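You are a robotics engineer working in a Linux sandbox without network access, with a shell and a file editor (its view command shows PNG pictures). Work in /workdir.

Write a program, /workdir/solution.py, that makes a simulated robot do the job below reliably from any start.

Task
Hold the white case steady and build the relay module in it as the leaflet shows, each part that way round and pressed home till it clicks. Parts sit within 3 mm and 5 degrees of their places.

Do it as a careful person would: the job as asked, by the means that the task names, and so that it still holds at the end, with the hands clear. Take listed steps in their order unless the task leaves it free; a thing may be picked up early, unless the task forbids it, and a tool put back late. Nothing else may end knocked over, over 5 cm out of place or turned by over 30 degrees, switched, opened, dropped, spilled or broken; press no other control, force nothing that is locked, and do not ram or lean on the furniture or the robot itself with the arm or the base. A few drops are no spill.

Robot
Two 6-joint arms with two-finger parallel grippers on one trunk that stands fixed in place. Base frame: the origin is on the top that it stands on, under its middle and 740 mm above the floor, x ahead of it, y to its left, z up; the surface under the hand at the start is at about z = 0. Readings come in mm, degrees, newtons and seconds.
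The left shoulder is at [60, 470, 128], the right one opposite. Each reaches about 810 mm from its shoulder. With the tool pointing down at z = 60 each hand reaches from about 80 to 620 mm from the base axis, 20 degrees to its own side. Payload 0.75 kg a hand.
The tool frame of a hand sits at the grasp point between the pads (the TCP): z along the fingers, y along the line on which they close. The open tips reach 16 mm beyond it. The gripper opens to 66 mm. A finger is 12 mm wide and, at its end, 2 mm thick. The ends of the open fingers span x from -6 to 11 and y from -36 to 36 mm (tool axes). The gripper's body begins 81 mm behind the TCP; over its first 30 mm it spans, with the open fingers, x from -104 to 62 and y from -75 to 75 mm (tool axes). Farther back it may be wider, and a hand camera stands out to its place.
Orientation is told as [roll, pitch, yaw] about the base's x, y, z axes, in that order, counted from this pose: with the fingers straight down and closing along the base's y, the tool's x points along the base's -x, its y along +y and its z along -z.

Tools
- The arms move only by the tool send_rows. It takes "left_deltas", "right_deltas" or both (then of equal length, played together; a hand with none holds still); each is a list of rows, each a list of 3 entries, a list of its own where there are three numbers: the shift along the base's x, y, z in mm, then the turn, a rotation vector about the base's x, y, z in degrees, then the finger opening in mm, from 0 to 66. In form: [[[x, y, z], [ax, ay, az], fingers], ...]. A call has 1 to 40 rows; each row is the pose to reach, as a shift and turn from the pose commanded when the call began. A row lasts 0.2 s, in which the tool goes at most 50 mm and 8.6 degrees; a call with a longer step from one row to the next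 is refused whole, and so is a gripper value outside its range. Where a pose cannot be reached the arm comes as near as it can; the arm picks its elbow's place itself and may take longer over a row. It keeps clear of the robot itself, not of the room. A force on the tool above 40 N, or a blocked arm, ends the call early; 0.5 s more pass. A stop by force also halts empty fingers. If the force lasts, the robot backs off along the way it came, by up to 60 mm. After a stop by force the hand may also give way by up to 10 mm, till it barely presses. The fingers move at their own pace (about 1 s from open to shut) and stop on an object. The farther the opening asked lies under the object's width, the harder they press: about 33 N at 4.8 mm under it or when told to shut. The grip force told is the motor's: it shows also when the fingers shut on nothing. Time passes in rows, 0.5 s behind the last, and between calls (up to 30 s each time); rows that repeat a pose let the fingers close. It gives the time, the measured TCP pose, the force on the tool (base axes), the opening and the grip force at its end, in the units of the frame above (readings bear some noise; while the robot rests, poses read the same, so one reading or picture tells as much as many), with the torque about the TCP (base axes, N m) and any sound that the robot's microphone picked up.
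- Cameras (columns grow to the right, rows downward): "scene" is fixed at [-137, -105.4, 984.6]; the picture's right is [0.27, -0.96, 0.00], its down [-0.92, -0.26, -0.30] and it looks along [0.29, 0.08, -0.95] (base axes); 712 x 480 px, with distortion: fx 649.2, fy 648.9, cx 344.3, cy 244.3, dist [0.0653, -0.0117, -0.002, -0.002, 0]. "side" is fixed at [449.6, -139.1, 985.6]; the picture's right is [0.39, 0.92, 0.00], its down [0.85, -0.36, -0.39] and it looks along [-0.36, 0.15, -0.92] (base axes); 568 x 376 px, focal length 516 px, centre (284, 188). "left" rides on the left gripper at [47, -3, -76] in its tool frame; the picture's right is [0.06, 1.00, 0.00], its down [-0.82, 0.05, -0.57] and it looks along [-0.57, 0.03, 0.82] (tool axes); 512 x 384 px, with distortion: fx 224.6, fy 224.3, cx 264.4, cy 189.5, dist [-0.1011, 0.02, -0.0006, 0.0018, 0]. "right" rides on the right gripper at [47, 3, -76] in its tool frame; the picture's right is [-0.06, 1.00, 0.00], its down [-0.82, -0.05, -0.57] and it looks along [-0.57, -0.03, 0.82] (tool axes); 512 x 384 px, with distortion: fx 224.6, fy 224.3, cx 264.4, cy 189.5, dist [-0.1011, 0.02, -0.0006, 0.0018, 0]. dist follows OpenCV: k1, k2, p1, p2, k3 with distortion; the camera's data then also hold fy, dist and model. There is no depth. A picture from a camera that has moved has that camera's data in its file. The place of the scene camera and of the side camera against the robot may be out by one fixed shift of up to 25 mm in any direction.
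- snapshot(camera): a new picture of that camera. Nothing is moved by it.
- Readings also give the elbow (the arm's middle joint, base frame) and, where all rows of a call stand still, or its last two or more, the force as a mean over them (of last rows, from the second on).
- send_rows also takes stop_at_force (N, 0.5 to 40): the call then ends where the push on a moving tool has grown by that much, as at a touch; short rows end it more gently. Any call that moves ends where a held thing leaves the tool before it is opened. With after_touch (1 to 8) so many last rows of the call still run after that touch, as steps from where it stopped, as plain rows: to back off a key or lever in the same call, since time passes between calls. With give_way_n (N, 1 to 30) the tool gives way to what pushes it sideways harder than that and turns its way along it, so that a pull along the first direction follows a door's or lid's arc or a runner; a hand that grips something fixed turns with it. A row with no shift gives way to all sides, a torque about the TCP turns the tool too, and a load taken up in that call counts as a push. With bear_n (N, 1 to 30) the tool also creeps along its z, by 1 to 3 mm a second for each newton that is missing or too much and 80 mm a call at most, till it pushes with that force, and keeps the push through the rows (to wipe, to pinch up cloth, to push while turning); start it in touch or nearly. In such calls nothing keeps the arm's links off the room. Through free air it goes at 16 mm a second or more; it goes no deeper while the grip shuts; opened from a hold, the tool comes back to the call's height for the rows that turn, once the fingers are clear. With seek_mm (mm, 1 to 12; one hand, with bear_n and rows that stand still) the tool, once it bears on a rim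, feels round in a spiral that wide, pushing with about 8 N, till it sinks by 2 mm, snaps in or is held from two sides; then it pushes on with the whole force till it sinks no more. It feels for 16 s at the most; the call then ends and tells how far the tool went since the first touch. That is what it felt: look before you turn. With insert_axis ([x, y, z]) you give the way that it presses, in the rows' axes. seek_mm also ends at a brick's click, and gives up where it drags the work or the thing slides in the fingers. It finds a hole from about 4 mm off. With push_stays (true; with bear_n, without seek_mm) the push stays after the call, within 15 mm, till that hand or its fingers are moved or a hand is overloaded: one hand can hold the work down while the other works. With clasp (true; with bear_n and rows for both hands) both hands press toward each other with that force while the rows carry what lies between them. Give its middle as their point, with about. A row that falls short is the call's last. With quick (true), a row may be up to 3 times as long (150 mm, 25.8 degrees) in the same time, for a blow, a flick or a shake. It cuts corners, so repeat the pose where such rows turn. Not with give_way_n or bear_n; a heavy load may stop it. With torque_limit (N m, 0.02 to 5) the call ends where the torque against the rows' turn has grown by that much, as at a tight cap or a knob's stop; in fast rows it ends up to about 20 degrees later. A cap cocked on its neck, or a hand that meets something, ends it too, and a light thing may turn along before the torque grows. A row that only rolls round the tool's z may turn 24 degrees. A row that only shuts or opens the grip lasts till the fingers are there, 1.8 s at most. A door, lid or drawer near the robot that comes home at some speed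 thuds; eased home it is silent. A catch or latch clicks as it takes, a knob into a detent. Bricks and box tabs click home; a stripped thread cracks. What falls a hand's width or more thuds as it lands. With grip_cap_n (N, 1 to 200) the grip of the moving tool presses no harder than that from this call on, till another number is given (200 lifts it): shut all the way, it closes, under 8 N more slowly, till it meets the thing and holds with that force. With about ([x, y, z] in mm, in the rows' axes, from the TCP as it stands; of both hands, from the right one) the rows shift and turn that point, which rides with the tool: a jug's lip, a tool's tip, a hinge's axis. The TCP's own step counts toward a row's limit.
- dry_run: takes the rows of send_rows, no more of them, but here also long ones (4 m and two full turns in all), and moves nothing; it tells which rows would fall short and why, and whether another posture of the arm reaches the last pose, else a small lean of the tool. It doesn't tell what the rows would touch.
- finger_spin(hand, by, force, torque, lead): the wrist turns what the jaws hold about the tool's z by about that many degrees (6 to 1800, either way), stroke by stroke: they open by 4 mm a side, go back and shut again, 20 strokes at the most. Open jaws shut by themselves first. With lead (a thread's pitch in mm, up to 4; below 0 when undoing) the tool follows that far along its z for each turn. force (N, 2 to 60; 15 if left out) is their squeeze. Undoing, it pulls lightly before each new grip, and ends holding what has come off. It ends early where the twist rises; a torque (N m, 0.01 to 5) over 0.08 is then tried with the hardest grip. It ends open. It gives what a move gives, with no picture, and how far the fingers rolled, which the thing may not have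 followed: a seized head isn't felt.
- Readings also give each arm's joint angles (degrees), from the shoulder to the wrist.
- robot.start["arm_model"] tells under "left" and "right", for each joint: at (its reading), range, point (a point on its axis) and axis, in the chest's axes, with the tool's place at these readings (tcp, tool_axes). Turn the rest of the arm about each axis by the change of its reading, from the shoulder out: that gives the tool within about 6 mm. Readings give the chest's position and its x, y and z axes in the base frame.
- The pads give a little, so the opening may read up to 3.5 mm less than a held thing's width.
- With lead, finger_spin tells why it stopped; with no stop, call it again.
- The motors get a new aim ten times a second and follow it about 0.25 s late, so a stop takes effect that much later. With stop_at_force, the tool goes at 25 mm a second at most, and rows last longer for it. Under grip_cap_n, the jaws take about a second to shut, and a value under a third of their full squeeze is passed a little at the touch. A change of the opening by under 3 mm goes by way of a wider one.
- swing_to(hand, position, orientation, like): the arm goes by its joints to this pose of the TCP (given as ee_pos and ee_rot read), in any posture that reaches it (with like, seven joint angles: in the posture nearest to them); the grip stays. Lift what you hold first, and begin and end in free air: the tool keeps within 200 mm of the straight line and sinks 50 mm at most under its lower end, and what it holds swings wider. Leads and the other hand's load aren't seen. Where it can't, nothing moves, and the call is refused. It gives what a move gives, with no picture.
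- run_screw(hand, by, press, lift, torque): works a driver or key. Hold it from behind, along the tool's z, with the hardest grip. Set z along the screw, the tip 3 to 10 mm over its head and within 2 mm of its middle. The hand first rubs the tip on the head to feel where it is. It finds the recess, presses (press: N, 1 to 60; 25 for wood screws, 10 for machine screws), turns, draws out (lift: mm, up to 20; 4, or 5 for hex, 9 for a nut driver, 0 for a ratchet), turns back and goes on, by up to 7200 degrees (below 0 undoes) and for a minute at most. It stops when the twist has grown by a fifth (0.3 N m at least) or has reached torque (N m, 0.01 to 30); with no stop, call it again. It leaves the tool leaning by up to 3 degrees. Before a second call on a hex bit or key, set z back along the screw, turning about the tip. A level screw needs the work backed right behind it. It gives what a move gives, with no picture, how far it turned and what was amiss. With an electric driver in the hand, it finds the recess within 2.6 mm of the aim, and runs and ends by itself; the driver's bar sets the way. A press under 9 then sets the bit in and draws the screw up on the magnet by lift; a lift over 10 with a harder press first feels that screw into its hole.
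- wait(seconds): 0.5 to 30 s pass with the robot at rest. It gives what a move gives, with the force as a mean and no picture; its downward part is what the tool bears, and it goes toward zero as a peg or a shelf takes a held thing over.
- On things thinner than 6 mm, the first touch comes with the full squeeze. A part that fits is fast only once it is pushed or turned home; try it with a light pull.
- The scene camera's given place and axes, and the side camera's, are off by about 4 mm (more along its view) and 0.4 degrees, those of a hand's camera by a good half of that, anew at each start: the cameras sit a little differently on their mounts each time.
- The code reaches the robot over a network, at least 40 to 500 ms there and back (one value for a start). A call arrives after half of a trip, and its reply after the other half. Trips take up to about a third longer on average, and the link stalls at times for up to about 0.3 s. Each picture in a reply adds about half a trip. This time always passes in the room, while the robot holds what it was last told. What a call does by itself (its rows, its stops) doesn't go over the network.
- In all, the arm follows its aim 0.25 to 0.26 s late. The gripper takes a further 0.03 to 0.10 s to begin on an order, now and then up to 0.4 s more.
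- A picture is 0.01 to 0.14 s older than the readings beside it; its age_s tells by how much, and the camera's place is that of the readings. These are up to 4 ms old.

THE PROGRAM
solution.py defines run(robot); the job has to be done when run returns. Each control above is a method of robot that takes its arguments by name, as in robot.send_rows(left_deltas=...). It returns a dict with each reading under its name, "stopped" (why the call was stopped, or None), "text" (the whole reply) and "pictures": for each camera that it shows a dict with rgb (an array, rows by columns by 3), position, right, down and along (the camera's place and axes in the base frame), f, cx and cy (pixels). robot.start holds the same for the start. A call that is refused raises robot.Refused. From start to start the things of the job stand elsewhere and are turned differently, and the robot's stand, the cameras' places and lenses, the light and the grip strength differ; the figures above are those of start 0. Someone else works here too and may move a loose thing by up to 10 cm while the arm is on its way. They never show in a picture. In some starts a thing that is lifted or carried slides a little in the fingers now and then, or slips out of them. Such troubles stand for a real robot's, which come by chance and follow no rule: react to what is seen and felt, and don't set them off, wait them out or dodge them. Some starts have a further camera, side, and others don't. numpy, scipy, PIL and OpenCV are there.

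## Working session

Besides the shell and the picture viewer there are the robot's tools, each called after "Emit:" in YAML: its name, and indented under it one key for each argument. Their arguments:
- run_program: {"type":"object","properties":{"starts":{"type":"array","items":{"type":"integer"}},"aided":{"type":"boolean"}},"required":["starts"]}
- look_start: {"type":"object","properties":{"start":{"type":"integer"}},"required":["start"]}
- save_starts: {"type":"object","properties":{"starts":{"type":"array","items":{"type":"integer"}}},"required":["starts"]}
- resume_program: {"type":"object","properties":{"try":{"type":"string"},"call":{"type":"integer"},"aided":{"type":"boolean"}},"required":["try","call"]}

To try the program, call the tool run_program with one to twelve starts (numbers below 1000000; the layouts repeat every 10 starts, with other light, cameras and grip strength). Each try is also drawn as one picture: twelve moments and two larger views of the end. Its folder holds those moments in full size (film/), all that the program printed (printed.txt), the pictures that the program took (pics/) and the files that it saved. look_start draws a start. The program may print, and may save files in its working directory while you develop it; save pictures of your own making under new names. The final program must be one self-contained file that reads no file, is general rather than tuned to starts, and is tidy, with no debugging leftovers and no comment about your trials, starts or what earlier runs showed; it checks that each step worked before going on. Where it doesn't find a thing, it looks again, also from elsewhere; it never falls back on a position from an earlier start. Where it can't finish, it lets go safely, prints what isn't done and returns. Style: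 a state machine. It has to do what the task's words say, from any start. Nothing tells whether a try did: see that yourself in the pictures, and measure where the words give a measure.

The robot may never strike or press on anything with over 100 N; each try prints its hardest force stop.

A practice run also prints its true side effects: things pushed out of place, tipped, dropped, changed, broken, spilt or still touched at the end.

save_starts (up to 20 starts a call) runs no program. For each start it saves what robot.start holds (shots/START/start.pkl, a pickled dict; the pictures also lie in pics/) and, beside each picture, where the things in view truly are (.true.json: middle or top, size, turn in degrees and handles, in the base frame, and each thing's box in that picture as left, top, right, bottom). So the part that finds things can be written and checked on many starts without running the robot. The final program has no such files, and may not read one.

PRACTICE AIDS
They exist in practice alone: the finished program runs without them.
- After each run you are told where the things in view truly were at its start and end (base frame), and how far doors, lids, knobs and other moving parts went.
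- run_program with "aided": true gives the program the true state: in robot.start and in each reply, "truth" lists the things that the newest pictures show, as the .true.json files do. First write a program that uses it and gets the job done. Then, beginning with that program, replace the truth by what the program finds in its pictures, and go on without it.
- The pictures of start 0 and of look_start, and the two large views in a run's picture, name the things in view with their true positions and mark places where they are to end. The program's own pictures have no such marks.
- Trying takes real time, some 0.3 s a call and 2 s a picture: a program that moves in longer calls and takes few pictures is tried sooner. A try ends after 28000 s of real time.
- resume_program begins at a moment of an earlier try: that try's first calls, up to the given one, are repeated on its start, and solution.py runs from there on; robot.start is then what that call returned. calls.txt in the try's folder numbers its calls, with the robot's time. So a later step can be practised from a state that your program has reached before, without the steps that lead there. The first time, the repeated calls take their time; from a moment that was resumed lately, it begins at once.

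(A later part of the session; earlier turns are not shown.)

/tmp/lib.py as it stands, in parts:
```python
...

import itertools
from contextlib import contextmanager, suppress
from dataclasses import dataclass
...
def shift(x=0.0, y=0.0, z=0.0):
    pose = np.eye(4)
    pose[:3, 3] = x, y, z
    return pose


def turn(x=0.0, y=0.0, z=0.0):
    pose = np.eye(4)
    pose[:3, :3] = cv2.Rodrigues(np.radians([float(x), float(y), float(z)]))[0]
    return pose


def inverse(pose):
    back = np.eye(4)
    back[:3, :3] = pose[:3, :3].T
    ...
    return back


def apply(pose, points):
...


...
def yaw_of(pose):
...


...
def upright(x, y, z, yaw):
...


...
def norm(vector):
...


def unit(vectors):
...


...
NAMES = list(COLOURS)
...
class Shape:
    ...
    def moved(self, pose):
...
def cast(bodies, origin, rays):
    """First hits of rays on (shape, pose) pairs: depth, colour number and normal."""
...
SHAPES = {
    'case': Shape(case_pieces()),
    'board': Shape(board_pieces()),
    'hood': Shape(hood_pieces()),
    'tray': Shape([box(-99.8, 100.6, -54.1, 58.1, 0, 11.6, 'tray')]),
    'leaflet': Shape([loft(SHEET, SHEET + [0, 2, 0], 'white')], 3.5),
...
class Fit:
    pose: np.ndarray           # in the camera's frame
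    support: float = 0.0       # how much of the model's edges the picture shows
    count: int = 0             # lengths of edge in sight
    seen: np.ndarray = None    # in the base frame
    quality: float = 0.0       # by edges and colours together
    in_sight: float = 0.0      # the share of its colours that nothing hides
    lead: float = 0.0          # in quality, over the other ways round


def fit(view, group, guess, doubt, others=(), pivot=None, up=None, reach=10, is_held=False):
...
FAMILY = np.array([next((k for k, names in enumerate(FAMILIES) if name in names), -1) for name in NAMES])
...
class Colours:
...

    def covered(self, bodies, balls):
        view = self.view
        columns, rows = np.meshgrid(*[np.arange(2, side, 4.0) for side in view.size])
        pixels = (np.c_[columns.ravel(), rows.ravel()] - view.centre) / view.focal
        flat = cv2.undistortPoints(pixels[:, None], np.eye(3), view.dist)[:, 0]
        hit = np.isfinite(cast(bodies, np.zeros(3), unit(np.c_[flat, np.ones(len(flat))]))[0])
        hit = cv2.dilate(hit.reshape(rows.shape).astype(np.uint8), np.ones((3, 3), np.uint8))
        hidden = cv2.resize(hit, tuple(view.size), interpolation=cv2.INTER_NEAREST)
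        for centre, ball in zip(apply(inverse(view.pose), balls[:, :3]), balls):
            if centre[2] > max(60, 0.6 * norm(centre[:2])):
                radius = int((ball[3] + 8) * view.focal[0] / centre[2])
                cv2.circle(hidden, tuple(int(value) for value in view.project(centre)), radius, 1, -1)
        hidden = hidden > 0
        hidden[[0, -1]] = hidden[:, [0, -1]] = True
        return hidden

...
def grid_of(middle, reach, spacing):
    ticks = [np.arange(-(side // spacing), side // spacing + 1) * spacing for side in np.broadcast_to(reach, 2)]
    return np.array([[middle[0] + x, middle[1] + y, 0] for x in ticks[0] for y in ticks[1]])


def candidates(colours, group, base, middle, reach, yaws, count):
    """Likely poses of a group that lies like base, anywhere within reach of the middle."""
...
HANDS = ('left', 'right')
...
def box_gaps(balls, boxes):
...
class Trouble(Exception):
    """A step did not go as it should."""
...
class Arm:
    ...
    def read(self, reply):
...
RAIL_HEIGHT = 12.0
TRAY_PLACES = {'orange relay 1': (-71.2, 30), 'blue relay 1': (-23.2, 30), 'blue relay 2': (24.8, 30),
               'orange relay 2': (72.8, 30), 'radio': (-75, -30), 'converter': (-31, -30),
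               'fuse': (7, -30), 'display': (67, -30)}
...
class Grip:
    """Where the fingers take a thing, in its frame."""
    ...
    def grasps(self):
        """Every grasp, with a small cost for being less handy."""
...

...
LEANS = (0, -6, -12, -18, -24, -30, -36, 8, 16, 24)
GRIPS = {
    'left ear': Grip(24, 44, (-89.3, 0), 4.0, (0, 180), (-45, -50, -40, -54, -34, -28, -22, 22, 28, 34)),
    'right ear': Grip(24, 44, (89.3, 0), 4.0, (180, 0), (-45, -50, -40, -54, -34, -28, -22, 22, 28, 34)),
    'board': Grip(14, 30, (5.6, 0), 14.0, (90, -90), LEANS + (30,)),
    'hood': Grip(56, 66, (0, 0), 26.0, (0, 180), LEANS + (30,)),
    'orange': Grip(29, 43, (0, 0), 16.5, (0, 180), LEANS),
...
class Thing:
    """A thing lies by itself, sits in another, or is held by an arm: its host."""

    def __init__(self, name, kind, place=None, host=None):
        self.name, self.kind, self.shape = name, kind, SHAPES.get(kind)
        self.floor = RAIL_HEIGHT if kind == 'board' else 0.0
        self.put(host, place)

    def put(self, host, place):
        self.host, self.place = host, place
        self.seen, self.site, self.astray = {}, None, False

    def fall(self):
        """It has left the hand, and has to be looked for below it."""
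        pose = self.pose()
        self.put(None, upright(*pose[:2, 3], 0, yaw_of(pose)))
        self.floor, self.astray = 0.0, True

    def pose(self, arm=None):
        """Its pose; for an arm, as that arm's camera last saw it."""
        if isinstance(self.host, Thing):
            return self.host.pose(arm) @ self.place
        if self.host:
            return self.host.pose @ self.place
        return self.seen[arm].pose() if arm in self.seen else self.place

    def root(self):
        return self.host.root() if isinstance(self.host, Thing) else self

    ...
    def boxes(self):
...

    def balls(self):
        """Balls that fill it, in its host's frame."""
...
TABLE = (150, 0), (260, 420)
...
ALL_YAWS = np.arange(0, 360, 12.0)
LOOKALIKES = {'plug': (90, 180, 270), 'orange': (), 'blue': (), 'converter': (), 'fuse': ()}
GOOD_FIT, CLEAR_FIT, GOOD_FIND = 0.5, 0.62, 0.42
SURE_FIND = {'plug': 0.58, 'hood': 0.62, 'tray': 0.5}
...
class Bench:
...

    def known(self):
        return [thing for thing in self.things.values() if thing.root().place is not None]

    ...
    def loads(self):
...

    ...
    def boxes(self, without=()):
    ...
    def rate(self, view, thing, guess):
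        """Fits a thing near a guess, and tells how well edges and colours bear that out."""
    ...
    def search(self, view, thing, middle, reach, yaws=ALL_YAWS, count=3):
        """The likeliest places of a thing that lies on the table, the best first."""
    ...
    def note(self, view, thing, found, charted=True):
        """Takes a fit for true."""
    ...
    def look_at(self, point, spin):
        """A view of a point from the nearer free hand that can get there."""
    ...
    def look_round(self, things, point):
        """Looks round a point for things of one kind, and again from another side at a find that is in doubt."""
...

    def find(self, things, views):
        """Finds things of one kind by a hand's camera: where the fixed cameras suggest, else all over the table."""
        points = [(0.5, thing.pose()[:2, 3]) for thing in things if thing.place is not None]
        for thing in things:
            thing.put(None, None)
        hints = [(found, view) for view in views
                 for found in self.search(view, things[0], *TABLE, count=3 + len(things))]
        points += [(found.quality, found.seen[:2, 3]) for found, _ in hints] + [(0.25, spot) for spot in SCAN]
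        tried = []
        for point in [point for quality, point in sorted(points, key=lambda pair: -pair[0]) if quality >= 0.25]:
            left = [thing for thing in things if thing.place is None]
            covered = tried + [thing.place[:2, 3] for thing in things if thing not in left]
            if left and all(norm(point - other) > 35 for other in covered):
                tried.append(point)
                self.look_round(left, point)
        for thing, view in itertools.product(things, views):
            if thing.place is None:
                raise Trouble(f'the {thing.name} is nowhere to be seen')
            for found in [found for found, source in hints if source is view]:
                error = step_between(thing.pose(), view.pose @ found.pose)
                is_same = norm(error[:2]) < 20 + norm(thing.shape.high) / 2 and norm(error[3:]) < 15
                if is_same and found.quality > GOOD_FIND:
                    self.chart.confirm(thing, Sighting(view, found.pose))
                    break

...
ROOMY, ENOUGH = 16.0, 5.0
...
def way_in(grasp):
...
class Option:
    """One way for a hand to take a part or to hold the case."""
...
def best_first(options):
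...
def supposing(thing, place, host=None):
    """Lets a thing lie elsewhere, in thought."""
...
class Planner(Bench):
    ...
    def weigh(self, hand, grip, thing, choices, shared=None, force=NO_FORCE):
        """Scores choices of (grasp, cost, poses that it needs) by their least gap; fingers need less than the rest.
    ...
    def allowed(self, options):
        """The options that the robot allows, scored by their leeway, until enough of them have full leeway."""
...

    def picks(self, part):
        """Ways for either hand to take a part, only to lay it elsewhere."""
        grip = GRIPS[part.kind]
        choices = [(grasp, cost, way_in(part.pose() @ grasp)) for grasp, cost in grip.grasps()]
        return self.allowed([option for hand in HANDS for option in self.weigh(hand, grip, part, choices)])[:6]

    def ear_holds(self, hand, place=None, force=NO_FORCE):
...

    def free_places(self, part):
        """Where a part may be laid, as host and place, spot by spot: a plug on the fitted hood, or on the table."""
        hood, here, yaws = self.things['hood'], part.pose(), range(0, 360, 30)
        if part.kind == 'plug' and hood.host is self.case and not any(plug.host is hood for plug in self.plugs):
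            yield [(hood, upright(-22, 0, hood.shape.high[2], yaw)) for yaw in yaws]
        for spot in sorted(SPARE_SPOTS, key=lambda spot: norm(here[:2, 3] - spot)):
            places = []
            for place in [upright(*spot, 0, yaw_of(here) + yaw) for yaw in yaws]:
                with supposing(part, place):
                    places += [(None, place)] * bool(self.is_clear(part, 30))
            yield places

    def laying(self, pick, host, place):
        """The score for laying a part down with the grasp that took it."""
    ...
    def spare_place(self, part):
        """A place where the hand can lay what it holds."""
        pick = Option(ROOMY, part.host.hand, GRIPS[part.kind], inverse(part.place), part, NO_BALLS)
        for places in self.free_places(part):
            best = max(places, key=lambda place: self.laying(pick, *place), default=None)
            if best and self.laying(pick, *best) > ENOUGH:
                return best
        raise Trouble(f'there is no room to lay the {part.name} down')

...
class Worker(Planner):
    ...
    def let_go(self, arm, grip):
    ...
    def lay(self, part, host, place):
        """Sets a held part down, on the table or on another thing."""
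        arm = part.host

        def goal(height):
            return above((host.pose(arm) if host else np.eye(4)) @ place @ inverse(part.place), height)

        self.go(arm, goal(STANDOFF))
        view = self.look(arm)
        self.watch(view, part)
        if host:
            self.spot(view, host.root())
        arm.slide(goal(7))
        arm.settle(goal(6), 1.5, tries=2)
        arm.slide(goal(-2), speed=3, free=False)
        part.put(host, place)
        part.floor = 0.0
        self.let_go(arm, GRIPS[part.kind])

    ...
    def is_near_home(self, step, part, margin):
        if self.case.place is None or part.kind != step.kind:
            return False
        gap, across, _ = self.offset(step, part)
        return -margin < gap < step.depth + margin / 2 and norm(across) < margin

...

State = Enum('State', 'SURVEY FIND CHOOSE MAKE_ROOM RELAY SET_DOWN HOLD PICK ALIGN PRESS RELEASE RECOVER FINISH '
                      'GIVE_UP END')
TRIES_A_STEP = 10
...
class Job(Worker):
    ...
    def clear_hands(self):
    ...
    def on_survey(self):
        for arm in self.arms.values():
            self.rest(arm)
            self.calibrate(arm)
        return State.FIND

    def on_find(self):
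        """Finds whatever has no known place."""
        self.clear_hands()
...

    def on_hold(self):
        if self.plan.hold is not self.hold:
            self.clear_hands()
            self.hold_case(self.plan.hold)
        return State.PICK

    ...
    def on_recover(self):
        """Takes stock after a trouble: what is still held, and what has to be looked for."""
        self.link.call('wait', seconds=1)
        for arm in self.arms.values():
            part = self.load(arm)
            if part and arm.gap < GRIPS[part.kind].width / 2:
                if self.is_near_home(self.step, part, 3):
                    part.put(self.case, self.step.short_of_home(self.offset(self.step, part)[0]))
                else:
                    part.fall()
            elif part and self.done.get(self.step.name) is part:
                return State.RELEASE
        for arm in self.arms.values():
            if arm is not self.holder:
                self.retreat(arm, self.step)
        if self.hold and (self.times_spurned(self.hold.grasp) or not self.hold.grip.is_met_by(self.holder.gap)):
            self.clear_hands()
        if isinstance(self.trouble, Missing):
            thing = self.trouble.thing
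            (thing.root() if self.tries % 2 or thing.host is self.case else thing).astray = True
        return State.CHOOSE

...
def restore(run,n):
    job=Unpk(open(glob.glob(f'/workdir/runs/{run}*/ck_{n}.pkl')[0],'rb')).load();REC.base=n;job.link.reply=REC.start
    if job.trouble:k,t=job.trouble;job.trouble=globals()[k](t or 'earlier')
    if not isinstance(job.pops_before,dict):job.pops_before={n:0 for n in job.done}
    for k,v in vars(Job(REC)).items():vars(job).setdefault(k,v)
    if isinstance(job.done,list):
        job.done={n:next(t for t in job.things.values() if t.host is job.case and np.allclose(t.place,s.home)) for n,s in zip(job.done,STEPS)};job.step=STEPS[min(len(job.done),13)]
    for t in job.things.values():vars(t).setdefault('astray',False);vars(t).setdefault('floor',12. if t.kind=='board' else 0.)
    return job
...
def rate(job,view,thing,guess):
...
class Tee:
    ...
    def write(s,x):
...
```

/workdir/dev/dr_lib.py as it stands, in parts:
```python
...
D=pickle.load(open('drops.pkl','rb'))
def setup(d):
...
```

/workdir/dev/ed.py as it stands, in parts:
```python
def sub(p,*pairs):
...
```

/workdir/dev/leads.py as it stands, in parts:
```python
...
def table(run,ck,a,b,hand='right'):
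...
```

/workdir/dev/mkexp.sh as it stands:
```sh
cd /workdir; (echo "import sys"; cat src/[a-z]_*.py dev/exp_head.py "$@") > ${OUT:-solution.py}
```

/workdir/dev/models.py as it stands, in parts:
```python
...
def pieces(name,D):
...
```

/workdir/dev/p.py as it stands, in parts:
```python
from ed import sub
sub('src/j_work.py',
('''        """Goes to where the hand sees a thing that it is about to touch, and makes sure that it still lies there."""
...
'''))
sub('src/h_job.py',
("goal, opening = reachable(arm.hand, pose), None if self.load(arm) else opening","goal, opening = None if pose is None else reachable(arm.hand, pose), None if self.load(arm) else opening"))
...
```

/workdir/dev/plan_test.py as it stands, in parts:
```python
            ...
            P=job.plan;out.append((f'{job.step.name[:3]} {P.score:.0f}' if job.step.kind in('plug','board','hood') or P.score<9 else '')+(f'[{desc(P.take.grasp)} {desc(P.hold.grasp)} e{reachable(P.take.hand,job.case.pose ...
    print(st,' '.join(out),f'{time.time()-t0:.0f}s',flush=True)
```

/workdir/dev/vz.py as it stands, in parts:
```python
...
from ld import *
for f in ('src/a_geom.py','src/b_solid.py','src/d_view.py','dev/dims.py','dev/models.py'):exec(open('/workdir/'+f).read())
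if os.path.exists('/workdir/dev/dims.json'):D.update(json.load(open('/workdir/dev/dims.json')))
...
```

```bash
cd /workdir/dev; cat > q.py <<'E'
from ed import sub
sub('src/a_geom.py',("import itertools\n","import copy\nimport functools\nimport itertools\n"))
s=open('/workdir/src/c_models.py').read()
s+='''# The ways in which a part can lie. A quarter turn about y takes the last to one of the four before it, and those
# to the first.
FACES = [np.eye(4)] + [turn(y=90) @ turn(z=yaw) for yaw in (0, 180, 90, -90)] + [turn(y=180) @ turn(z=90)]
QUARTER_TURN = turn(y=-90)


def resting(shape, attitude):
    """The pose that lays a shape, turned by right angles, down on the origin."""
    corners = apply(attitude, [shape.low, shape.high])
    return shift(*-corners.mean(axis=0)[:2], -corners[:, 2].min()) @ attitude


@functools.cache
def lying(kind, face):
    """The shape of a part that lies on one of its faces."""
    return SHAPES[kind].moved(resting(SHAPES[kind], FACES[face])) if face else SHAPES.get(kind)
'''
open('/workdir/src/c_models.py','w').write(s)
sub('src/d_wsearch.py',
('''    def covered(self, bodies, balls):
''','''    def for_stray(self, family, bodies):
        """A copy in which a part of one family may lie on any other colour; known bodies of that family are hidden."""
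        other = copy.copy(self)
        other.maps = np.dstack([1 - self.maps[..., family], self.maps[..., 1:]])
        other.maps[(self.maps[..., 0] < 0) | self.covered(bodies, [], family)] = -1
        return other

    def covered(self, bodies, balls, family=None):
'''),
('''        hit = np.isfinite(cast(bodies, np.zeros(3), unit(np.c_[flat, np.ones(len(flat))]))[0])
''','''        depth, colour, _ = cast(bodies, np.zeros(3), unit(np.c_[flat, np.ones(len(flat))]))
        hit = np.isfinite(depth) if family is None else FAMILY[colour] == family
'''),
('''        for centre, ball in zip(apply(inverse(view.pose), balls[:, :3]), balls):
''','''        for ball in balls:
            centre = apply(inverse(view.pose), ball[:3])
'''),
('''    return np.array([[middle[0] + x, middle[1] + y, 0] for x in ticks[0] for y in ticks[1]])
''','''    return np.array([[x, y, 0] for x in ticks[0] for y in ticks[1]]) + np.r_[middle, 0][:3]
'''))
sub('src/g_things.py',
('''    """A thing lies by itself, sits in another, or is held by an arm: its host."""

    def __init__(self, name, kind, place=None, host=None):
        self.name, self.kind, self.shape = name, kind, SHAPES.get(kind)
        self.floor = RAIL_HEIGHT if kind == 'board' else 0.0
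        self.put(host, place)
''','''    """A thing lies by itself, sits in another, or is held by an arm: its host.

    A part that has toppled has the shape, and the frame, of the way it lies.
    """

    def __init__(self, name, kind, place=None, host=None):
        self.name, self.kind, self.face, self.may_topple = name, kind, 0, host is not None
        self.floor = RAIL_HEIGHT if kind == 'board' else 0.0
        self.put(host, place)

    @property
    def shape(self):
        return lying(self.kind, self.face)

    def grip(self, yaws=(0, 180), pitches=LEANS):
        if not self.face:
            return GRIPS[self.kind]
        (x, _, z), width = self.shape.pieces[0][1].mean(axis=(0, 1)), 2 * self.shape.high[1]
        return Grip(width, width + 14, (max(x, self.shape.low[0] + 10.5), 0), max(z - 7, 2.5), yaws, pitches)
'''),
('''        self.floor, self.astray = 0.0, True
''','''        self.floor, self.astray, self.may_topple = 0.0, True, self.kind not in ('board', 'hood')
'''))
sub('src/h_job.py',
('''    def find(self, things, views):
        """Finds things of one kind by a hand's camera: where the fixed cameras suggest, else all over the table."""
        points = [(0.5, thing.pose()[:2, 3]) for thing in things if thing.place is not None]
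        for thing in things:
            thing.put(None, None)
        hints = [(found, view) for view in views
                 for found in self.search(view, things[0], *TABLE, count=3 + len(things))]
''','''    def stray_colours(self, view, part):
        """The colours of a view for a part that may lie anywhere; the display is told by its screen."""
        main = NAMES.index('screen') if part.kind == 'display' else part.shape.colours[0]
        bodies = [(thing.shape, inverse(view.pose) @ thing.pose(view.eye.arm)) for thing in self.known() if thing.shape]
        return self.colours(view).for_stray(FAMILY[main], bodies)

    def glimpses(self, view, part, middle, reach):
        """Scores and points where a part's colours show that may have toppled, the best first."""
        colours, level = self.stray_colours(view, part), np.eye(4)
        found = [(score, pose[:2, 3]) for face in (0, 1) for score, pose
                 in candidates(colours, [(lying(part.kind, face), level)], level, [*middle, 6], reach, ALL_YAWS[::2], 2)]
        return sorted(found, key=lambda pair: -pair[0])

    def ground_at(self, point):
        """What a part that fell on a point lies on, and how high."""
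        for host in (self.tray, self.things['hood']):
            if host in self.known() and not isinstance(host.host, Arm):
                pose = host.pose()
                if box_gaps(np.array([[*point, pose[2, 3] + 5, 0]]), host.boxes())[0] < 0:
                    return host, pose[2, 3] + host.shape.high[2]
        return None, 0.0

    def rate_lying(self, view, part, face, guess):
        part.face = face
        found = self.rate(view, part, guess)
        found.face = face
        return found

    def ways_of_lying(self, view, part, point):
        """The likeliest ways in which a part lies near a point, on any of its faces."""
        view.colours, level, found = self.stray_colours(view, part), np.eye(4), []
        middle = [*point, self.ground_at(point)[1]]
        for face in range(len(FACES)):
            for _, pose in candidates(view.colours, [(lying(part.kind, face), level)], level, middle, 24, ALL_YAWS, 1):
                found += [self.rate_lying(view, part, face, pose @ turn(z=angle)) for angle in (0, 90, 180, 270)]
        return sorted(found, key=lambda one: -one.quality)[:5]

    def hunt(self, parts, point):
        """Looks round a point for a part that may have toppled, and then right at it from two sides."""
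        part, view, views, ways = parts[0], self.look_at(point, 0), [], []
        score, point = next(iter(self.glimpses(view, part, point, 130) if view else []), (0, None))
        for spin in (90, 0) if score > GOOD_GLIMPSE else ():
            view = self.look_at(point, spin)
            if found := view and self.ways_of_lying(view, part, point):
                views, ways, point = views + [view], ways + found, found[0].seen[:2, 3]
        rated = [[self.rate_lying(view, part, way.face, way.seen) for view in views] for way in ways]
        fits = max(rated, key=lambda fits: sum(one.quality for one in fits), default=[])
        if sum(one.quality for one in fits) > 2 * GOOD_FIND:
            best, view = max(zip(fits, views), key=lambda pair: pair[0].quality)
            part.face, part.host = best.face, self.ground_at(best.seen[:2, 3])[0]
            self.note(view, part, best)

    def find(self, things, views):
        """Finds things of one kind by a hand's camera: where the fixed cameras suggest, else all over the table."""
        points = [(0.5, thing.pose()[:2, 3]) for thing in things if thing.place is not None]
        may_topple, hints = any(thing.may_topple for thing in things), []
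        for thing in things:
            thing.put(None, None)
        for view in views:
            if may_topple:
                points += self.glimpses(view, things[0], *TABLE)[:2]
            else:
                hints += [(found, view) for found in self.search(view, things[0], *TABLE, count=3 + len(things))]
'''),
('''            covered = tried + [thing.place[:2, 3] for thing in things if thing not in left]
''','''            covered = tried + [thing.pose()[:2, 3] for thing in things if thing not in left]
'''),
('''                self.look_round(left, point)
''','''                (self.hunt if may_topple else self.look_round)(left, point)
'''),
('''GOOD_FIT, CLEAR_FIT, GOOD_FIND = 0.5, 0.62, 0.42''','''GOOD_FIT, CLEAR_FIT, GOOD_FIND, GOOD_GLIMPSE = 0.5, 0.62, 0.42, 0.45'''))
sub('src/d_view.py',('''    lead: float = 0.0          # in quality, over the other ways round
''','''    lead: float = 0.0          # in quality, over the other ways round
    face: int = 0              # that the thing lies on
'''))
sub('src/i_plan.py',
('''    def picks(self, part):
        """Ways for either hand to take a part, only to lay it elsewhere."""
        grip = GRIPS[part.kind]
        choices = [(grasp, cost, way_in(part.pose() @ grasp)) for grasp, cost in grip.grasps()]
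        return self.allowed([option for hand in HANDS for option in self.weigh(hand, grip, part, choices)])[:6]
''','''    def reaches(self, part, grips):
        """Ways for either hand to take a part, only to lay it elsewhere."""
        options = []
        for hand, grip in itertools.product(HANDS, grips):
            choices = [(grasp, cost, way_in(part.pose() @ grasp)) for grasp, cost in grip.grasps()]
            options += self.weigh(hand, grip, part, choices)
        return best_first(options)

    def picks(self, part, grips=None):
        return self.allowed(self.reaches(part, grips or [part.grip()]))[:6]
'''),
('''    def free_places(self, part):
''','''    def free_places(self, part, attitude=np.eye(4)):
'''),
('''        if part.kind == 'plug' and hood.host is self.case and not any(plug.host is hood for plug in self.plugs):
''','''        is_hood_free = hood.host is self.case and not any(plug.host is hood for plug in self.plugs)
        if part.kind == 'plug' and not part.face and is_hood_free:
'''),
('''[upright(*spot, 0, yaw_of(here) + yaw) for yaw in yaws]''','''[upright(*spot, 0, yaw_of(here) + yaw) @ attitude for yaw in yaws]'''),
('''pick = Option(ROOMY, part.host.hand, GRIPS[part.kind], ''','''pick = Option(ROOMY, part.host.hand, part.grip(), '''))
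s=open('/workdir/src/i_plan.py').read()
s+='''
    def righting(self, part):
        """A way to take a toppled part, and a place: a quarter turn nearer to upright, or else handier for that."""
        steep = [part.grip((180,), (-50, -54, -45)), part.grip((0,), (40, 36, 45))]
        for is_turned in (False,) if part.host else (True, False):
            picks, best = self.picks(part, steep if is_turned else None), (0.0, None, None)
            attitude = resting(part.shape, QUARTER_TURN) if is_turned else np.eye(4)
            for places in self.free_places(part, attitude) if picks else ():
                for _, place in places:
                    with supposing(part, place):
                        onward = ROOMY if is_turned else max([0] + [way.score for way in self.reaches(part, steep)])
                    for pick in picks if onward > ENOUGH else ():
                        score = onward * pick.score * self.laying(pick, None, place) / ROOMY ** 2
                        best = max(best, (score, pick, place), key=lambda way: way[0])
                if best[0] > 0.6 * picks[0].score:
                    break
            if best[0] > is_turned * ENOUGH:
                return best[1:]
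        raise Trouble(f'there is no room to stand the {part.name} up')
'''
open('/workdir/src/i_plan.py','w').write(s)
sub('src/j_work.py',("self.let_go(arm, GRIPS[part.kind])","self.let_go(arm, part.grip())"))
sub('src/k_job.py',
("""State = Enum('State', 'SURVEY FIND CHOOSE MAKE_ROOM RELAY SET_DOWN HOLD PICK ALIGN PRESS RELEASE RECOVER FINISH '
                      'GIVE_UP END')""","""State = Enum('State', 'SURVEY FIND CHOOSE MAKE_ROOM RELAY SET_DOWN STAND_UP HOLD PICK ALIGN PRESS RELEASE RECOVER '
                      'FINISH GIVE_UP END')"""),
("""            return State.FIND
        step = self.step""","""            return State.FIND
        if self.toppled():
            return State.SET_DOWN if self.loads() else State.STAND_UP
        step = self.step"""),
("""    def on_hold(self):
""","""    def on_stand_up(self):
        \"\"\"Takes a toppled part one move nearer to standing on the table, and then looks how it lies.\"\"\"
        self.clear_hands()
        part = self.toppled()[0]
        pick, place = self.righting(part)
        self.pick(pick)
        self.lay(part, None, place)
        part.fall()
        self.tries += 1
        return State.CHOOSE

    def on_hold(self):
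"""),
("arm.gap < GRIPS[part.kind].width / 2","arm.gap < part.grip().width / 2"))
sub('src/h_job.py',('''    def known(self):
''','''    def toppled(self):
        return [thing for thing in self.things.values() if thing.face]

    def known(self):
'''))
sub('src/j_work.py',("if self.case.place is None or part.kind != step.kind:","if self.case.place is None or part.kind != step.kind or part.face:"))
sub('dev/exp_head.py',("vars(t).setdefault('astray',False);","vars(t).setdefault('astray',False);vars(t).setdefault('face',0);vars(t).setdefault('may_topple',t.name in TRAY_PLACES);"))
E
python q.py; cd ..; OUT=/tmp/lib.py sh dev/mkexp.sh; cd dev; cat > dr_t.py <<'E'
from dr_lib import *
import replay
replay.VERBOSE=0
ims=[];L=[]
for n in eval(sys.argv[1]):
    d=D[n];job,part,view=setup(d);pt=part.pose()[:2,3].copy();part.put(None,None);t0=time.time();out=[]
    for k in range(len(d['views'])):
        v=view(k);G=job.glimpses(v,part,*((pt,130) if v.eye.arm else TABLE))
        out.append(v.eye.source[:2]+' '+' '.join(f"{s:.2f}{'*' if norm(p-d['centre'][:2])<25 else ''}" for s,p in G[:3]))
    print(n,d['name'][:7],d['tilt'],d['ft'][0],f'{time.time()-t0:.0f}s',' | '.join(out),flush=True)
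E
(timeout 570 python dr_t.py "range(0,31,2)" > /tmp/a.txt &  timeout 570 python dr_t.py "range(1,31,2)" > /tmp/b.txt; wait); sort -n /tmp/a.txt /tmp/b.txt
```

```text
0 radio 90 0.0 27s sc 0.74* 0.74* 0.67 | si 0.74* 0.65* 0.60 | le 0.56 0.54 0.49* | le 0.78* 0.65* 0.49*
1 display 152 12.0 23s sc 0.96 0.96 0.81 | si 0.95 0.94 0.75 | ri 0.91 0.76 0.75 | ri 0.92 0.90 0.73
2 convert 90 0.0 27s sc 0.78* 0.74 0.72 | si 0.85* 0.76* 0.61 | ri 0.91* 0.89* 0.72 | ri 0.85* 0.75* 0.70
3 orange  0 0.0 25s sc 0.84* 0.62 0.62 | si 0.86* 0.74* 0.64 | le 0.82* 0.75* 0.52 | le 0.75* 0.67* 0.53
4 blue re 180 12.0 33s sc 0.64* 0.63 0.63 | si 0.90* 0.89* 0.85* | ri 0.40 0.36 0.20 | ri 0.85* 0.79* 0.63*
5 fuse 0 5.0 28s sc 0.89* 0.87* 0.65 | si 0.91* 0.90* 0.85* | ri 0.76* 0.75* 0.68* | ri 0.87* 0.85* 0.69*
6 plug 1 90 0.0 29s sc 0.91* 0.75 0.70* | si 0.88* 0.87* 0.78* | ri 0.39 0.31 0.31* | ri 0.84* 0.80* 0.74*
7 convert 0 0.0 32s sc 0.87* 0.75 0.72 | si 0.74 0.73 0.70 | ri 0.84* 0.78* 0.59* | ri 0.80* 0.65 0.61*
8 radio 90 0.0 34s sc 0.87* 0.81* 0.53* | si 0.81 0.81* 0.76 | ri 0.93* 0.78* 0.61 | ri 0.93* 0.82* 0.59
9 blue re 90 12.0 30s sc 0.91* 0.89* 0.78* | si 0.88* 0.82 0.81* | ri 0.86* 0.84* 0.67* | ri 0.62* 0.60* 0.59*
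10 orange  90 12.0 36s sc 0.89* 0.80* 0.77* | si 0.77 0.76* 0.73 | ri 0.75* 0.72* 0.45 | ri 0.61* 0.47 0.43
11 fuse 90 0.0 38s sc 0.88* 0.71* 0.42 | si 0.83 0.83* 0.82* | ri 0.66* 0.64* 0.63* | ri 0.83* 0.79* 0.26
12 display 0 12.0 28s sc 0.95 0.86 0.83 | si 0.97 0.96 0.83* | ri 0.95 0.72 0.68 | ri 0.86 0.78 0.73
13 plug 1 90 0.0 30s sc 0.86* 0.78* 0.69 | si 0.90* 0.83 0.77 | ri 0.90* 0.84* 0.84* | ri 0.89* 0.76* 0.73*
14 convert 90 0.0 27s sc 0.77* 0.77 0.75 | si 0.83 0.81 0.74 | ri 0.92* 0.77* 0.70 | ri 0.70 0.66 0.58
15 orange  90 0.0 25s sc 0.82* 0.74* 0.70* | si 0.84* 0.81* 0.74 | ri 0.37 0.30 0.18 | ri 0.56 0.50 0.50
16 fuse 90 12.0 31s sc 0.87* 0.62* 0.50 | si 0.69* 0.62 0.60* | ri 0.73* 0.70* 0.53* | ri 0.27 0.23 0.16
17 radio 90 0.0 28s sc 0.88* 0.83* 0.64 | si 0.84* 0.83 0.77 | le 0.90* 0.80* 0.62 | le 0.39 0.38 0.38
18 display 0 12.0 28s sc 0.94 0.78 0.77 | si 0.96 0.90 0.89 | ri 0.94 0.94 0.76 | ri 0.92 0.81 0.70
19 convert 180 0.0 30s sc 0.79 0.75* 0.72 | si 0.76 0.73 0.71 | ri 0.83* 0.72* 0.66 | ri 0.77* 0.73 0.68*
20 blue re 90 0.0 29s sc 0.85* 0.64* 0.56 | si 0.83* 0.70 0.56 | ri 0.81* 0.73* 0.48 | ri 0.62* 0.58 0.53*
21 radio 90 29.0 31s sc 0.78* 0.77* 0.53 | si 0.69 0.69 0.67 | le 0.82* 0.78* 0.50* | le 0.82* 0.67* 0.55*
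22 fuse 0 12.0 28s sc 0.83* 0.83* 0.45 | si 0.89* 0.85* 0.82* | ri 0.52 0.47* 0.47 | ri 0.68 0.65 0.61
23 display 0 12.0 28s sc 0.94 0.93 0.82 | si 0.96 0.95 0.85* | ri 0.90 0.69 0.67 | ri 0.92 0.72 0.60
24 orange  90 12.0 34s sc 0.87* 0.65* 0.61* | si 0.79* 0.77* 0.77 | ri 0.82* 0.79* 0.69* | ri 0.75* 0.68* 0.57
25 plug 1 90 0.0 28s sc 0.86* 0.76* 0.75 | si 0.75* 0.74 0.68* | le 0.90* 0.84* 0.60 | le 0.90* 0.77* 0.75*
26 radio 90 0.0 30s sc 0.86* 0.73 0.71 | si 0.81* 0.78* 0.76* | le 0.88* 0.87* 0.68* | le 0.40 0.39 0.37
27 display 47 7.0 31s sc 0.89 0.87 0.84 | si 0.97 0.97 0.76 | ri 0.79 0.75 0.70* | ri 0.92 0.87 0.72
28 convert 180 0.0 29s sc 0.79* 0.72 0.71* | si 0.76 0.74 0.73 | ri 0.71 0.65* 0.61* | ri 0.78 0.68 0.67*
29 orange  90 0.0 32s sc 0.68* 0.62 0.61 | si 0.83* 0.78* 0.71* | ri 0.60* 0.49* 0.35 | ri 0.79* 0.76* 0.66
30 blue re 90 12.0 24s sc 0.87* 0.79* 0.75* | si 0.93* 0.90* 0.89* | ri 0.42 0.40 0.34 | ri 0.41 0.39 0.17
```

```bash
cd /workdir; ls; wc -l src/*.py; ls dev old; ls runs | tail -30; cat dev/mkexp.sh; cat dev/e27.py; cat dev/e30.py; cat dev/exp_head.py
```

```text
__pycache__
dev
old
pics
runs
shots
solution.py
src
start0
v
    92 src/a_geom.py
   115 src/b_solid.py
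   110 src/c_models.py
   203 src/d_view.py
   152 src/d_wsearch.py
   237 src/e_kin.py
   254 src/f_arm.py
   161 src/g_things.py
   106 src/g_world.py
   381 src/h_job.py
   318 src/i_plan.py
   232 src/j_work.py
   276 src/k_job.py
  2637 total
dev:
aimfit.py
aims.py
c_models.py
dimfit.py
dims.json
dims.py
dr_lib.py
dr_make.py
dr_t.py
drops.pkl
e1.py
e10.py
e11.py
e2.py
e20.py
e21.py
e22.py
e23.py
e24.py
e25.py
e26.py
e27.py
e28.py
e29.py
e3.py
e30.py
e4.py
e5.py
e6.py
e7.py
e8.py
e9.py
e_arm_old.py
ed.py
exp_head.py
fb_c.py
fb_lib.py
fb_make.py
fb_s.py
fit_fingers.py
hp.py
hp_make.py
ikdata.py
ikfit.py
ikfit2.py
items.py
jerr.py
jl.py
keep.py
kin0.py
lag.py
ld.py
leads.py
lib0.py
mkexp.sh
mkfinal.py
models.py
mont.py
p.py
plan_lib.py
plan_test.py
plot.py
probe_fit.py
prs.py
pt.py
q.py
q2.py
replay.py
search_test.py
seat.py
seat2.py
sh.py
snd.py
st2.py
stats.py
stiff.py
t.py
tr_make.py
unused.py
vz.py

old:
solution_040.py
src_1
src_10
src_11
src_2
src_3
src_4
src_5
src_6
src_7
src_8
src_9
044_start60
044_start65
045_start65
046_start70
046_start71
046_start72
046_start73
046_start74
046_start75
046_start76
046_start77
046_start78
046_start79
047_start80
047_start81
047_start82
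047_start83
047_start84
047_start85
047_start86
047_start87
047_start88
047_start89
048_start87
049_start87
050_start10
050_start12
050_start14
050_start15
050_start18
cd /workdir; (echo "import sys"; cat src/[a-z]_*.py dev/exp_head.py "$@") > ${OUT:-solution.py}
def main(r):
    job=Job(r)
    if int(r.start['left_ee_pos'][0])%2:job.link.fixed_cameras=['scene'];print('no side')
    job.run()
DROP=[None]
_send=Link.call
def call(link,control,**a):
    if control=='send_rows' and DROP[0]:
        hand,d=DROP[0];rows=a.get(hand+'_deltas')
        if rows:
            far=[k for k,x in enumerate(rows) if norm(x[0])>d]
            if far:
                a[hand+'_deltas']=rows=rows[:far[0]+4]
                for x in rows[far[0]:]:x[2]=66.
                DROP[0]=None;_send(link,control,**a);arm=link.arms[hand];arm.aim=arm.read_pose;arm.adrift=True;arm.opening=66.
                raise Blocked('dropped')
    return _send(link,control,**a)
Link.call=call
def main(r):
    global STOP,VERBOSE
    VERBOSE=0
    job=Job(r);rng=np.random.default_rng(int(r.start['left_ee_pos'][0]*10))
    STOP=lambda j:len(j.done)==1
    job.run();job.clear_hands()
    steps=[STEPS[k] for k in rng.permutation([rng.choice([1,4]),rng.choice([2,3]),5,6,7,9])]+[STEPS[10]]
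    for step in steps:
        try:
            parts=job.parts_for(step);takes=[t for p in parts for t in job.takes(step,p)] or [t for p in parts for t in job.picks(p) if t.hand=='right']
            take=best_first(takes)[0];part=take.thing;arm=job.arms['right'];job.pick(take)
            DROP[0]=('right',rng.uniform(40,170))
            try:job.go(arm,above(job.case.pose()@shift(-30,0,110)@take.grasp,0))
            except Blocked as b:pass
            if DROP[0]:DROP[0]=None;arm.grip(66)
            part.fall();job.link.call('wait',seconds=1);job.rest(arm)
            job.fallen=part.name;checkpoint(job,'FALLEN '+part.name)
            job.overviews();point=part.pose()[:2,3].copy();T=[t for t in REC.log[-1][2]['truth']+REC.log[-2][2].get('truth',[]) if part.kind in t['name']]
            part.put(None,None)
            for spin in(0,90):
                v=job.look_at(point,spin);T+=[t for t in REC.log[-1][2]['truth'] if part.kind in t['name']]
            t=min(T,key=lambda t:norm(t['centre'][:2]-point)-100*(t['tilt'] not in((0,) if part.kind!='plug' else(90,))))
            print('DROP',len(REC.log),part.name,point,t['centre'],t['tilt'],t['foot_top_z'],'in tray frame',apply(inverse(job.tray.pose()),t['centre'])[:2],'case',apply(inverse(job.case.pose()),t['centre'])[:2])
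            part.put(None,upright(*t['centre'][:2],t['foot_top_z'][0],0));job.clear_hands()
        except Trouble as t:
            print('trouble',step.name,t)
            try:job.arms['right'].rise(50);job.arms['right'].grip(66)
            except Trouble:pass
            for p in job.loads():p.fall()
import pickle,time,json,glob,traceback,io,os
np.set_printoptions(precision=1,suppress=True,linewidth=200)
class Rec:
    def __init__(s,r):s.r=r;s.start=r.start;s.log=[];s.Refused=r.Refused;s.notes=[];s.base=0;s.t0=time.time()
    def __getattr__(s,n):
        def f(**k):
            r=getattr(s.r,n)(**k);s.log.append((n,k,{**r,'pictures':{c:{**p,'rgb':cv2.imencode('.png',p['rgb'])[1]} for c,p in r.get('pictures',{}).items()}}))
            if s.said() not in([],['taken']):print('  !',len(s.log),s.said())
            return r
        return f
    def said(s):return [x[:260] for x in s.log[-1][2]['text'].split('\n') if not x.startswith(('left_','right_','t:','chest','left j','right j','stops so','hardest'))]
    def save(s):
        pickle.dump((s.start,s.log),open('log.pkl','wb'));pickle.dump(s.notes,open('notes.pkl','wb'))
def truth_pose(t):return upright(t['centre'][0],t['centre'][1],t['foot_top_z'][0],t['yaw'])
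REC=None
def _named():
    N={('shape',k):v for k,v in SHAPES.items()};N.update({('step',s.name):s for s in STEPS});N.update({('grip',k):v for k,v in GRIPS.items()})
    N.update({('state',s.name):s for s in State});N.update({('class',k):v for k,v in globals().items() if isinstance(v,type) and v.__module__==Shape.__module__});N['robot',0]=REC;return N
class Pk(pickle.Pickler):
    def persistent_id(s,o):return s.ids.get(id(o))
class Unpk(pickle.Unpickler):
    def persistent_load(s,p):return GRIPS['plug'] if 'pin' in p else _named()[tuple(p.split('|')) if p[-1]!='0' or p.startswith('step') else (p.split('|')[0],0)]
def checkpoint(job,tag):
    n=len(REC.log)+REC.base;keep=job.link.reply,job.trouble;job.link.reply=None
    if job.trouble:job.trouble=(type(job.trouble).__name__,getattr(job.trouble,'thing',None))
    p=Pk(open(f'ck_{n}.pkl','wb'),4);p.ids={id(v):f'{k[0]}|{k[1]}' for k,v in _named().items()}
    if not os.path.exists(f'ck_{n}.done'):p.dump(job)
    job.link.reply,job.trouble=keep;print('CK',n,f'({len(REC.log)})',tag,f'{time.time()-REC.t0:.0f}s')
def restore(run,n):
    job=Unpk(open(glob.glob(f'/workdir/runs/{run}*/ck_{n}.pkl')[0],'rb')).load();REC.base=n;job.link.reply=REC.start
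    if job.trouble:k,t=job.trouble;job.trouble=globals()[k](t or 'earlier')
    if not isinstance(job.pops_before,dict):job.pops_before={n:0 for n in job.done}
    for k,v in vars(Job(REC)).items():vars(job).setdefault(k,v)
    if isinstance(job.done,list):
        job.done={n:next(t for t in job.things.values() if t.host is job.case and np.allclose(t.place,s.home)) for n,s in zip(job.done,STEPS)};job.step=STEPS[min(len(job.done),13)]
    for t in job.things.values():vars(t).setdefault('astray',False);vars(t).setdefault('face',0);vars(t).setdefault('may_topple',t.name in TRAY_PLACES);vars(t).setdefault('floor',12. if t.kind=='board' else 0.)
    return job
def tilt_of(pose):return np.degrees(np.arccos(np.clip(pose[2, 2], -1, 1)))
_match=Edges.match
def match(e,o,b):
    r=_match(e,o,b);e.weight=r[1];Fit.last=e;return r
Edges.match=match
_measure=Bench.measure
def measure(job,view,thing,level,guess=None):
    g=thing.pose(view.eye.arm) if guess is None else guess
    f=_measure(job,view,thing,level,guess);e=f.edges=Fit.last if f.count else None
    if VERBOSE>(guess is not None):print('   see',len(REC.log),thing.name,f'sup {f.support:.2f} n {f.count}',to_twist(inverse(g@shift(*thing.shape.middle))@f.seen@shift(*thing.shape.middle)).round(1),f'tilt {tilt_of(f.seen):.1f} z {f.seen[2,3]:.1f}')
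    call=max([i for i,x in enumerate(REC.log) if x[0]=='snapshot' and x[1]['camera']==view.eye.source],default=-1)
    if e is not None:REC.notes.append(dict(call=call,name=thing.name,kind=thing.kind,pose=f.pose,guess=inverse(view.pose)@g,held=isinstance(thing.host,Arm),cam=view.given,mount=view.eye.arm and view.eye.arm.mount,given_mount=view.eye.arm and view.eye.arm.given_mount,support=f.support,a=view.project(apply(f.pose,e.points-e.halves*.5)).astype('f2'),b=view.project(apply(f.pose,e.points+e.halves*.5)).astype('f2'),w=e.weight.astype('f2')))
    return f
Bench.measure=measure
_rate=Bench.rate
def rate(job,view,thing,guess):
    f=_rate(job,view,thing,guess)
    if VERBOSE:print(f'   rate {len(REC.log)} {view.eye.source} {thing.name} q {f.quality:.2f} sup {f.support:.2f} at',f.seen[:3,3].round(0),f'{yaw_of(f.seen):.0f} tilt {tilt_of(f.seen):.1f}')
    return f
Bench.rate=rate
_offset=Worker.offset
def offset(job,step,part):
    o=_offset(job,step,part)
    if VERBOSE:a=part.host;print(f'  offset {len(REC.log)} {o[0]:.1f}',o[1],o[2],'F',a.force,'case',job.case.pose(a)[:3,3],f'{yaw_of(job.case.pose(a)):.1f}',job.holder.force if job.hold else '')
    return o
Worker.offset=offset
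def desc(G):
    return f"y{yaw_of(G@FINGERS_DOWN):.0f}p{np.degrees(np.arcsin(G[:3,2]@(turn(z=yaw_of(G@FINGERS_DOWN))[:3,0])))*-1:.0f}" if G is not None else '-'
def _wrap(name):
    f=getattr(Job,name)
    def g(job):
        if name!='on_survey':checkpoint(job,name[3:].upper()+' '+(job.step.name if job.step else ''))
        if STOP(job):return State.END
        out=f(job)
        if name=='on_choose' and job.plan.take:P=job.plan;print(f'  plan {P.score:.0f} take {P.take.score:.0f} {P.take.thing.name} {desc(P.take.grasp)} hold {P.hold.score:.0f} {desc(P.hold.grasp)} x {P.hold.grip.middle}')
        if name in('on_find','on_finish','on_make_room'):report(job)
        return out
    setattr(Job,name,g)
for _n in [n for n in vars(Job) if n.startswith('on_')]:_wrap(_n)
STOP=lambda job:False
VERBOSE=1
def from_truth(job,T):
    n=0
    for t in T:
        k=t['name'].split()[-1]
        if k in('case','board','hood','leaflet'):job.things[k].place=truth_pose(t)
        if k=='display':job.tray.place=truth_pose(t)@shift(-67,30,-5)
        if k=='plug':job.plugs[n].place=truth_pose(t);n+=1
    job.things['rails'].place=job.things['board'].place@shift(z=-12)
def report(job):
    print(' chart',job.chart.errors[:12],job.chart.errors[24:],[(t.name,*[round(float(x)) for x in(*t.place[:2,3],yaw_of(t.place))]) for t in job.known() if t.host is None and t.kind!='rails'])
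class Tee:
    def __init__(s):s.f=open('trace.txt','w');s.o=sys.stdout
    def write(s,x):
        s.f.write(x);s.f.flush();s.line=getattr(s,'line','')+x
        if s.line.endswith('\n'):
            if not s.line.startswith((' ','CK')) or 'pop' in s.line or ('stopped' in s.line and 'seek' not in s.line and 'sank' not in s.line):s.o.write(s.line)
            s.line=''
    def flush(s):pass
def main(r):Job(r).run()
def run(robot):
    global REC
    REC=r=Rec(robot);sys.stdout=Tee()
    try:main(r)
    except Exception:print(traceback.format_exc(limit=-4).replace('\n','\n.'))
    finally:print(f'real {time.time()-r.t0:.0f}s cpu {time.process_time():.0f}s');sys.stdout=sys.stdout.o;r.save()
```

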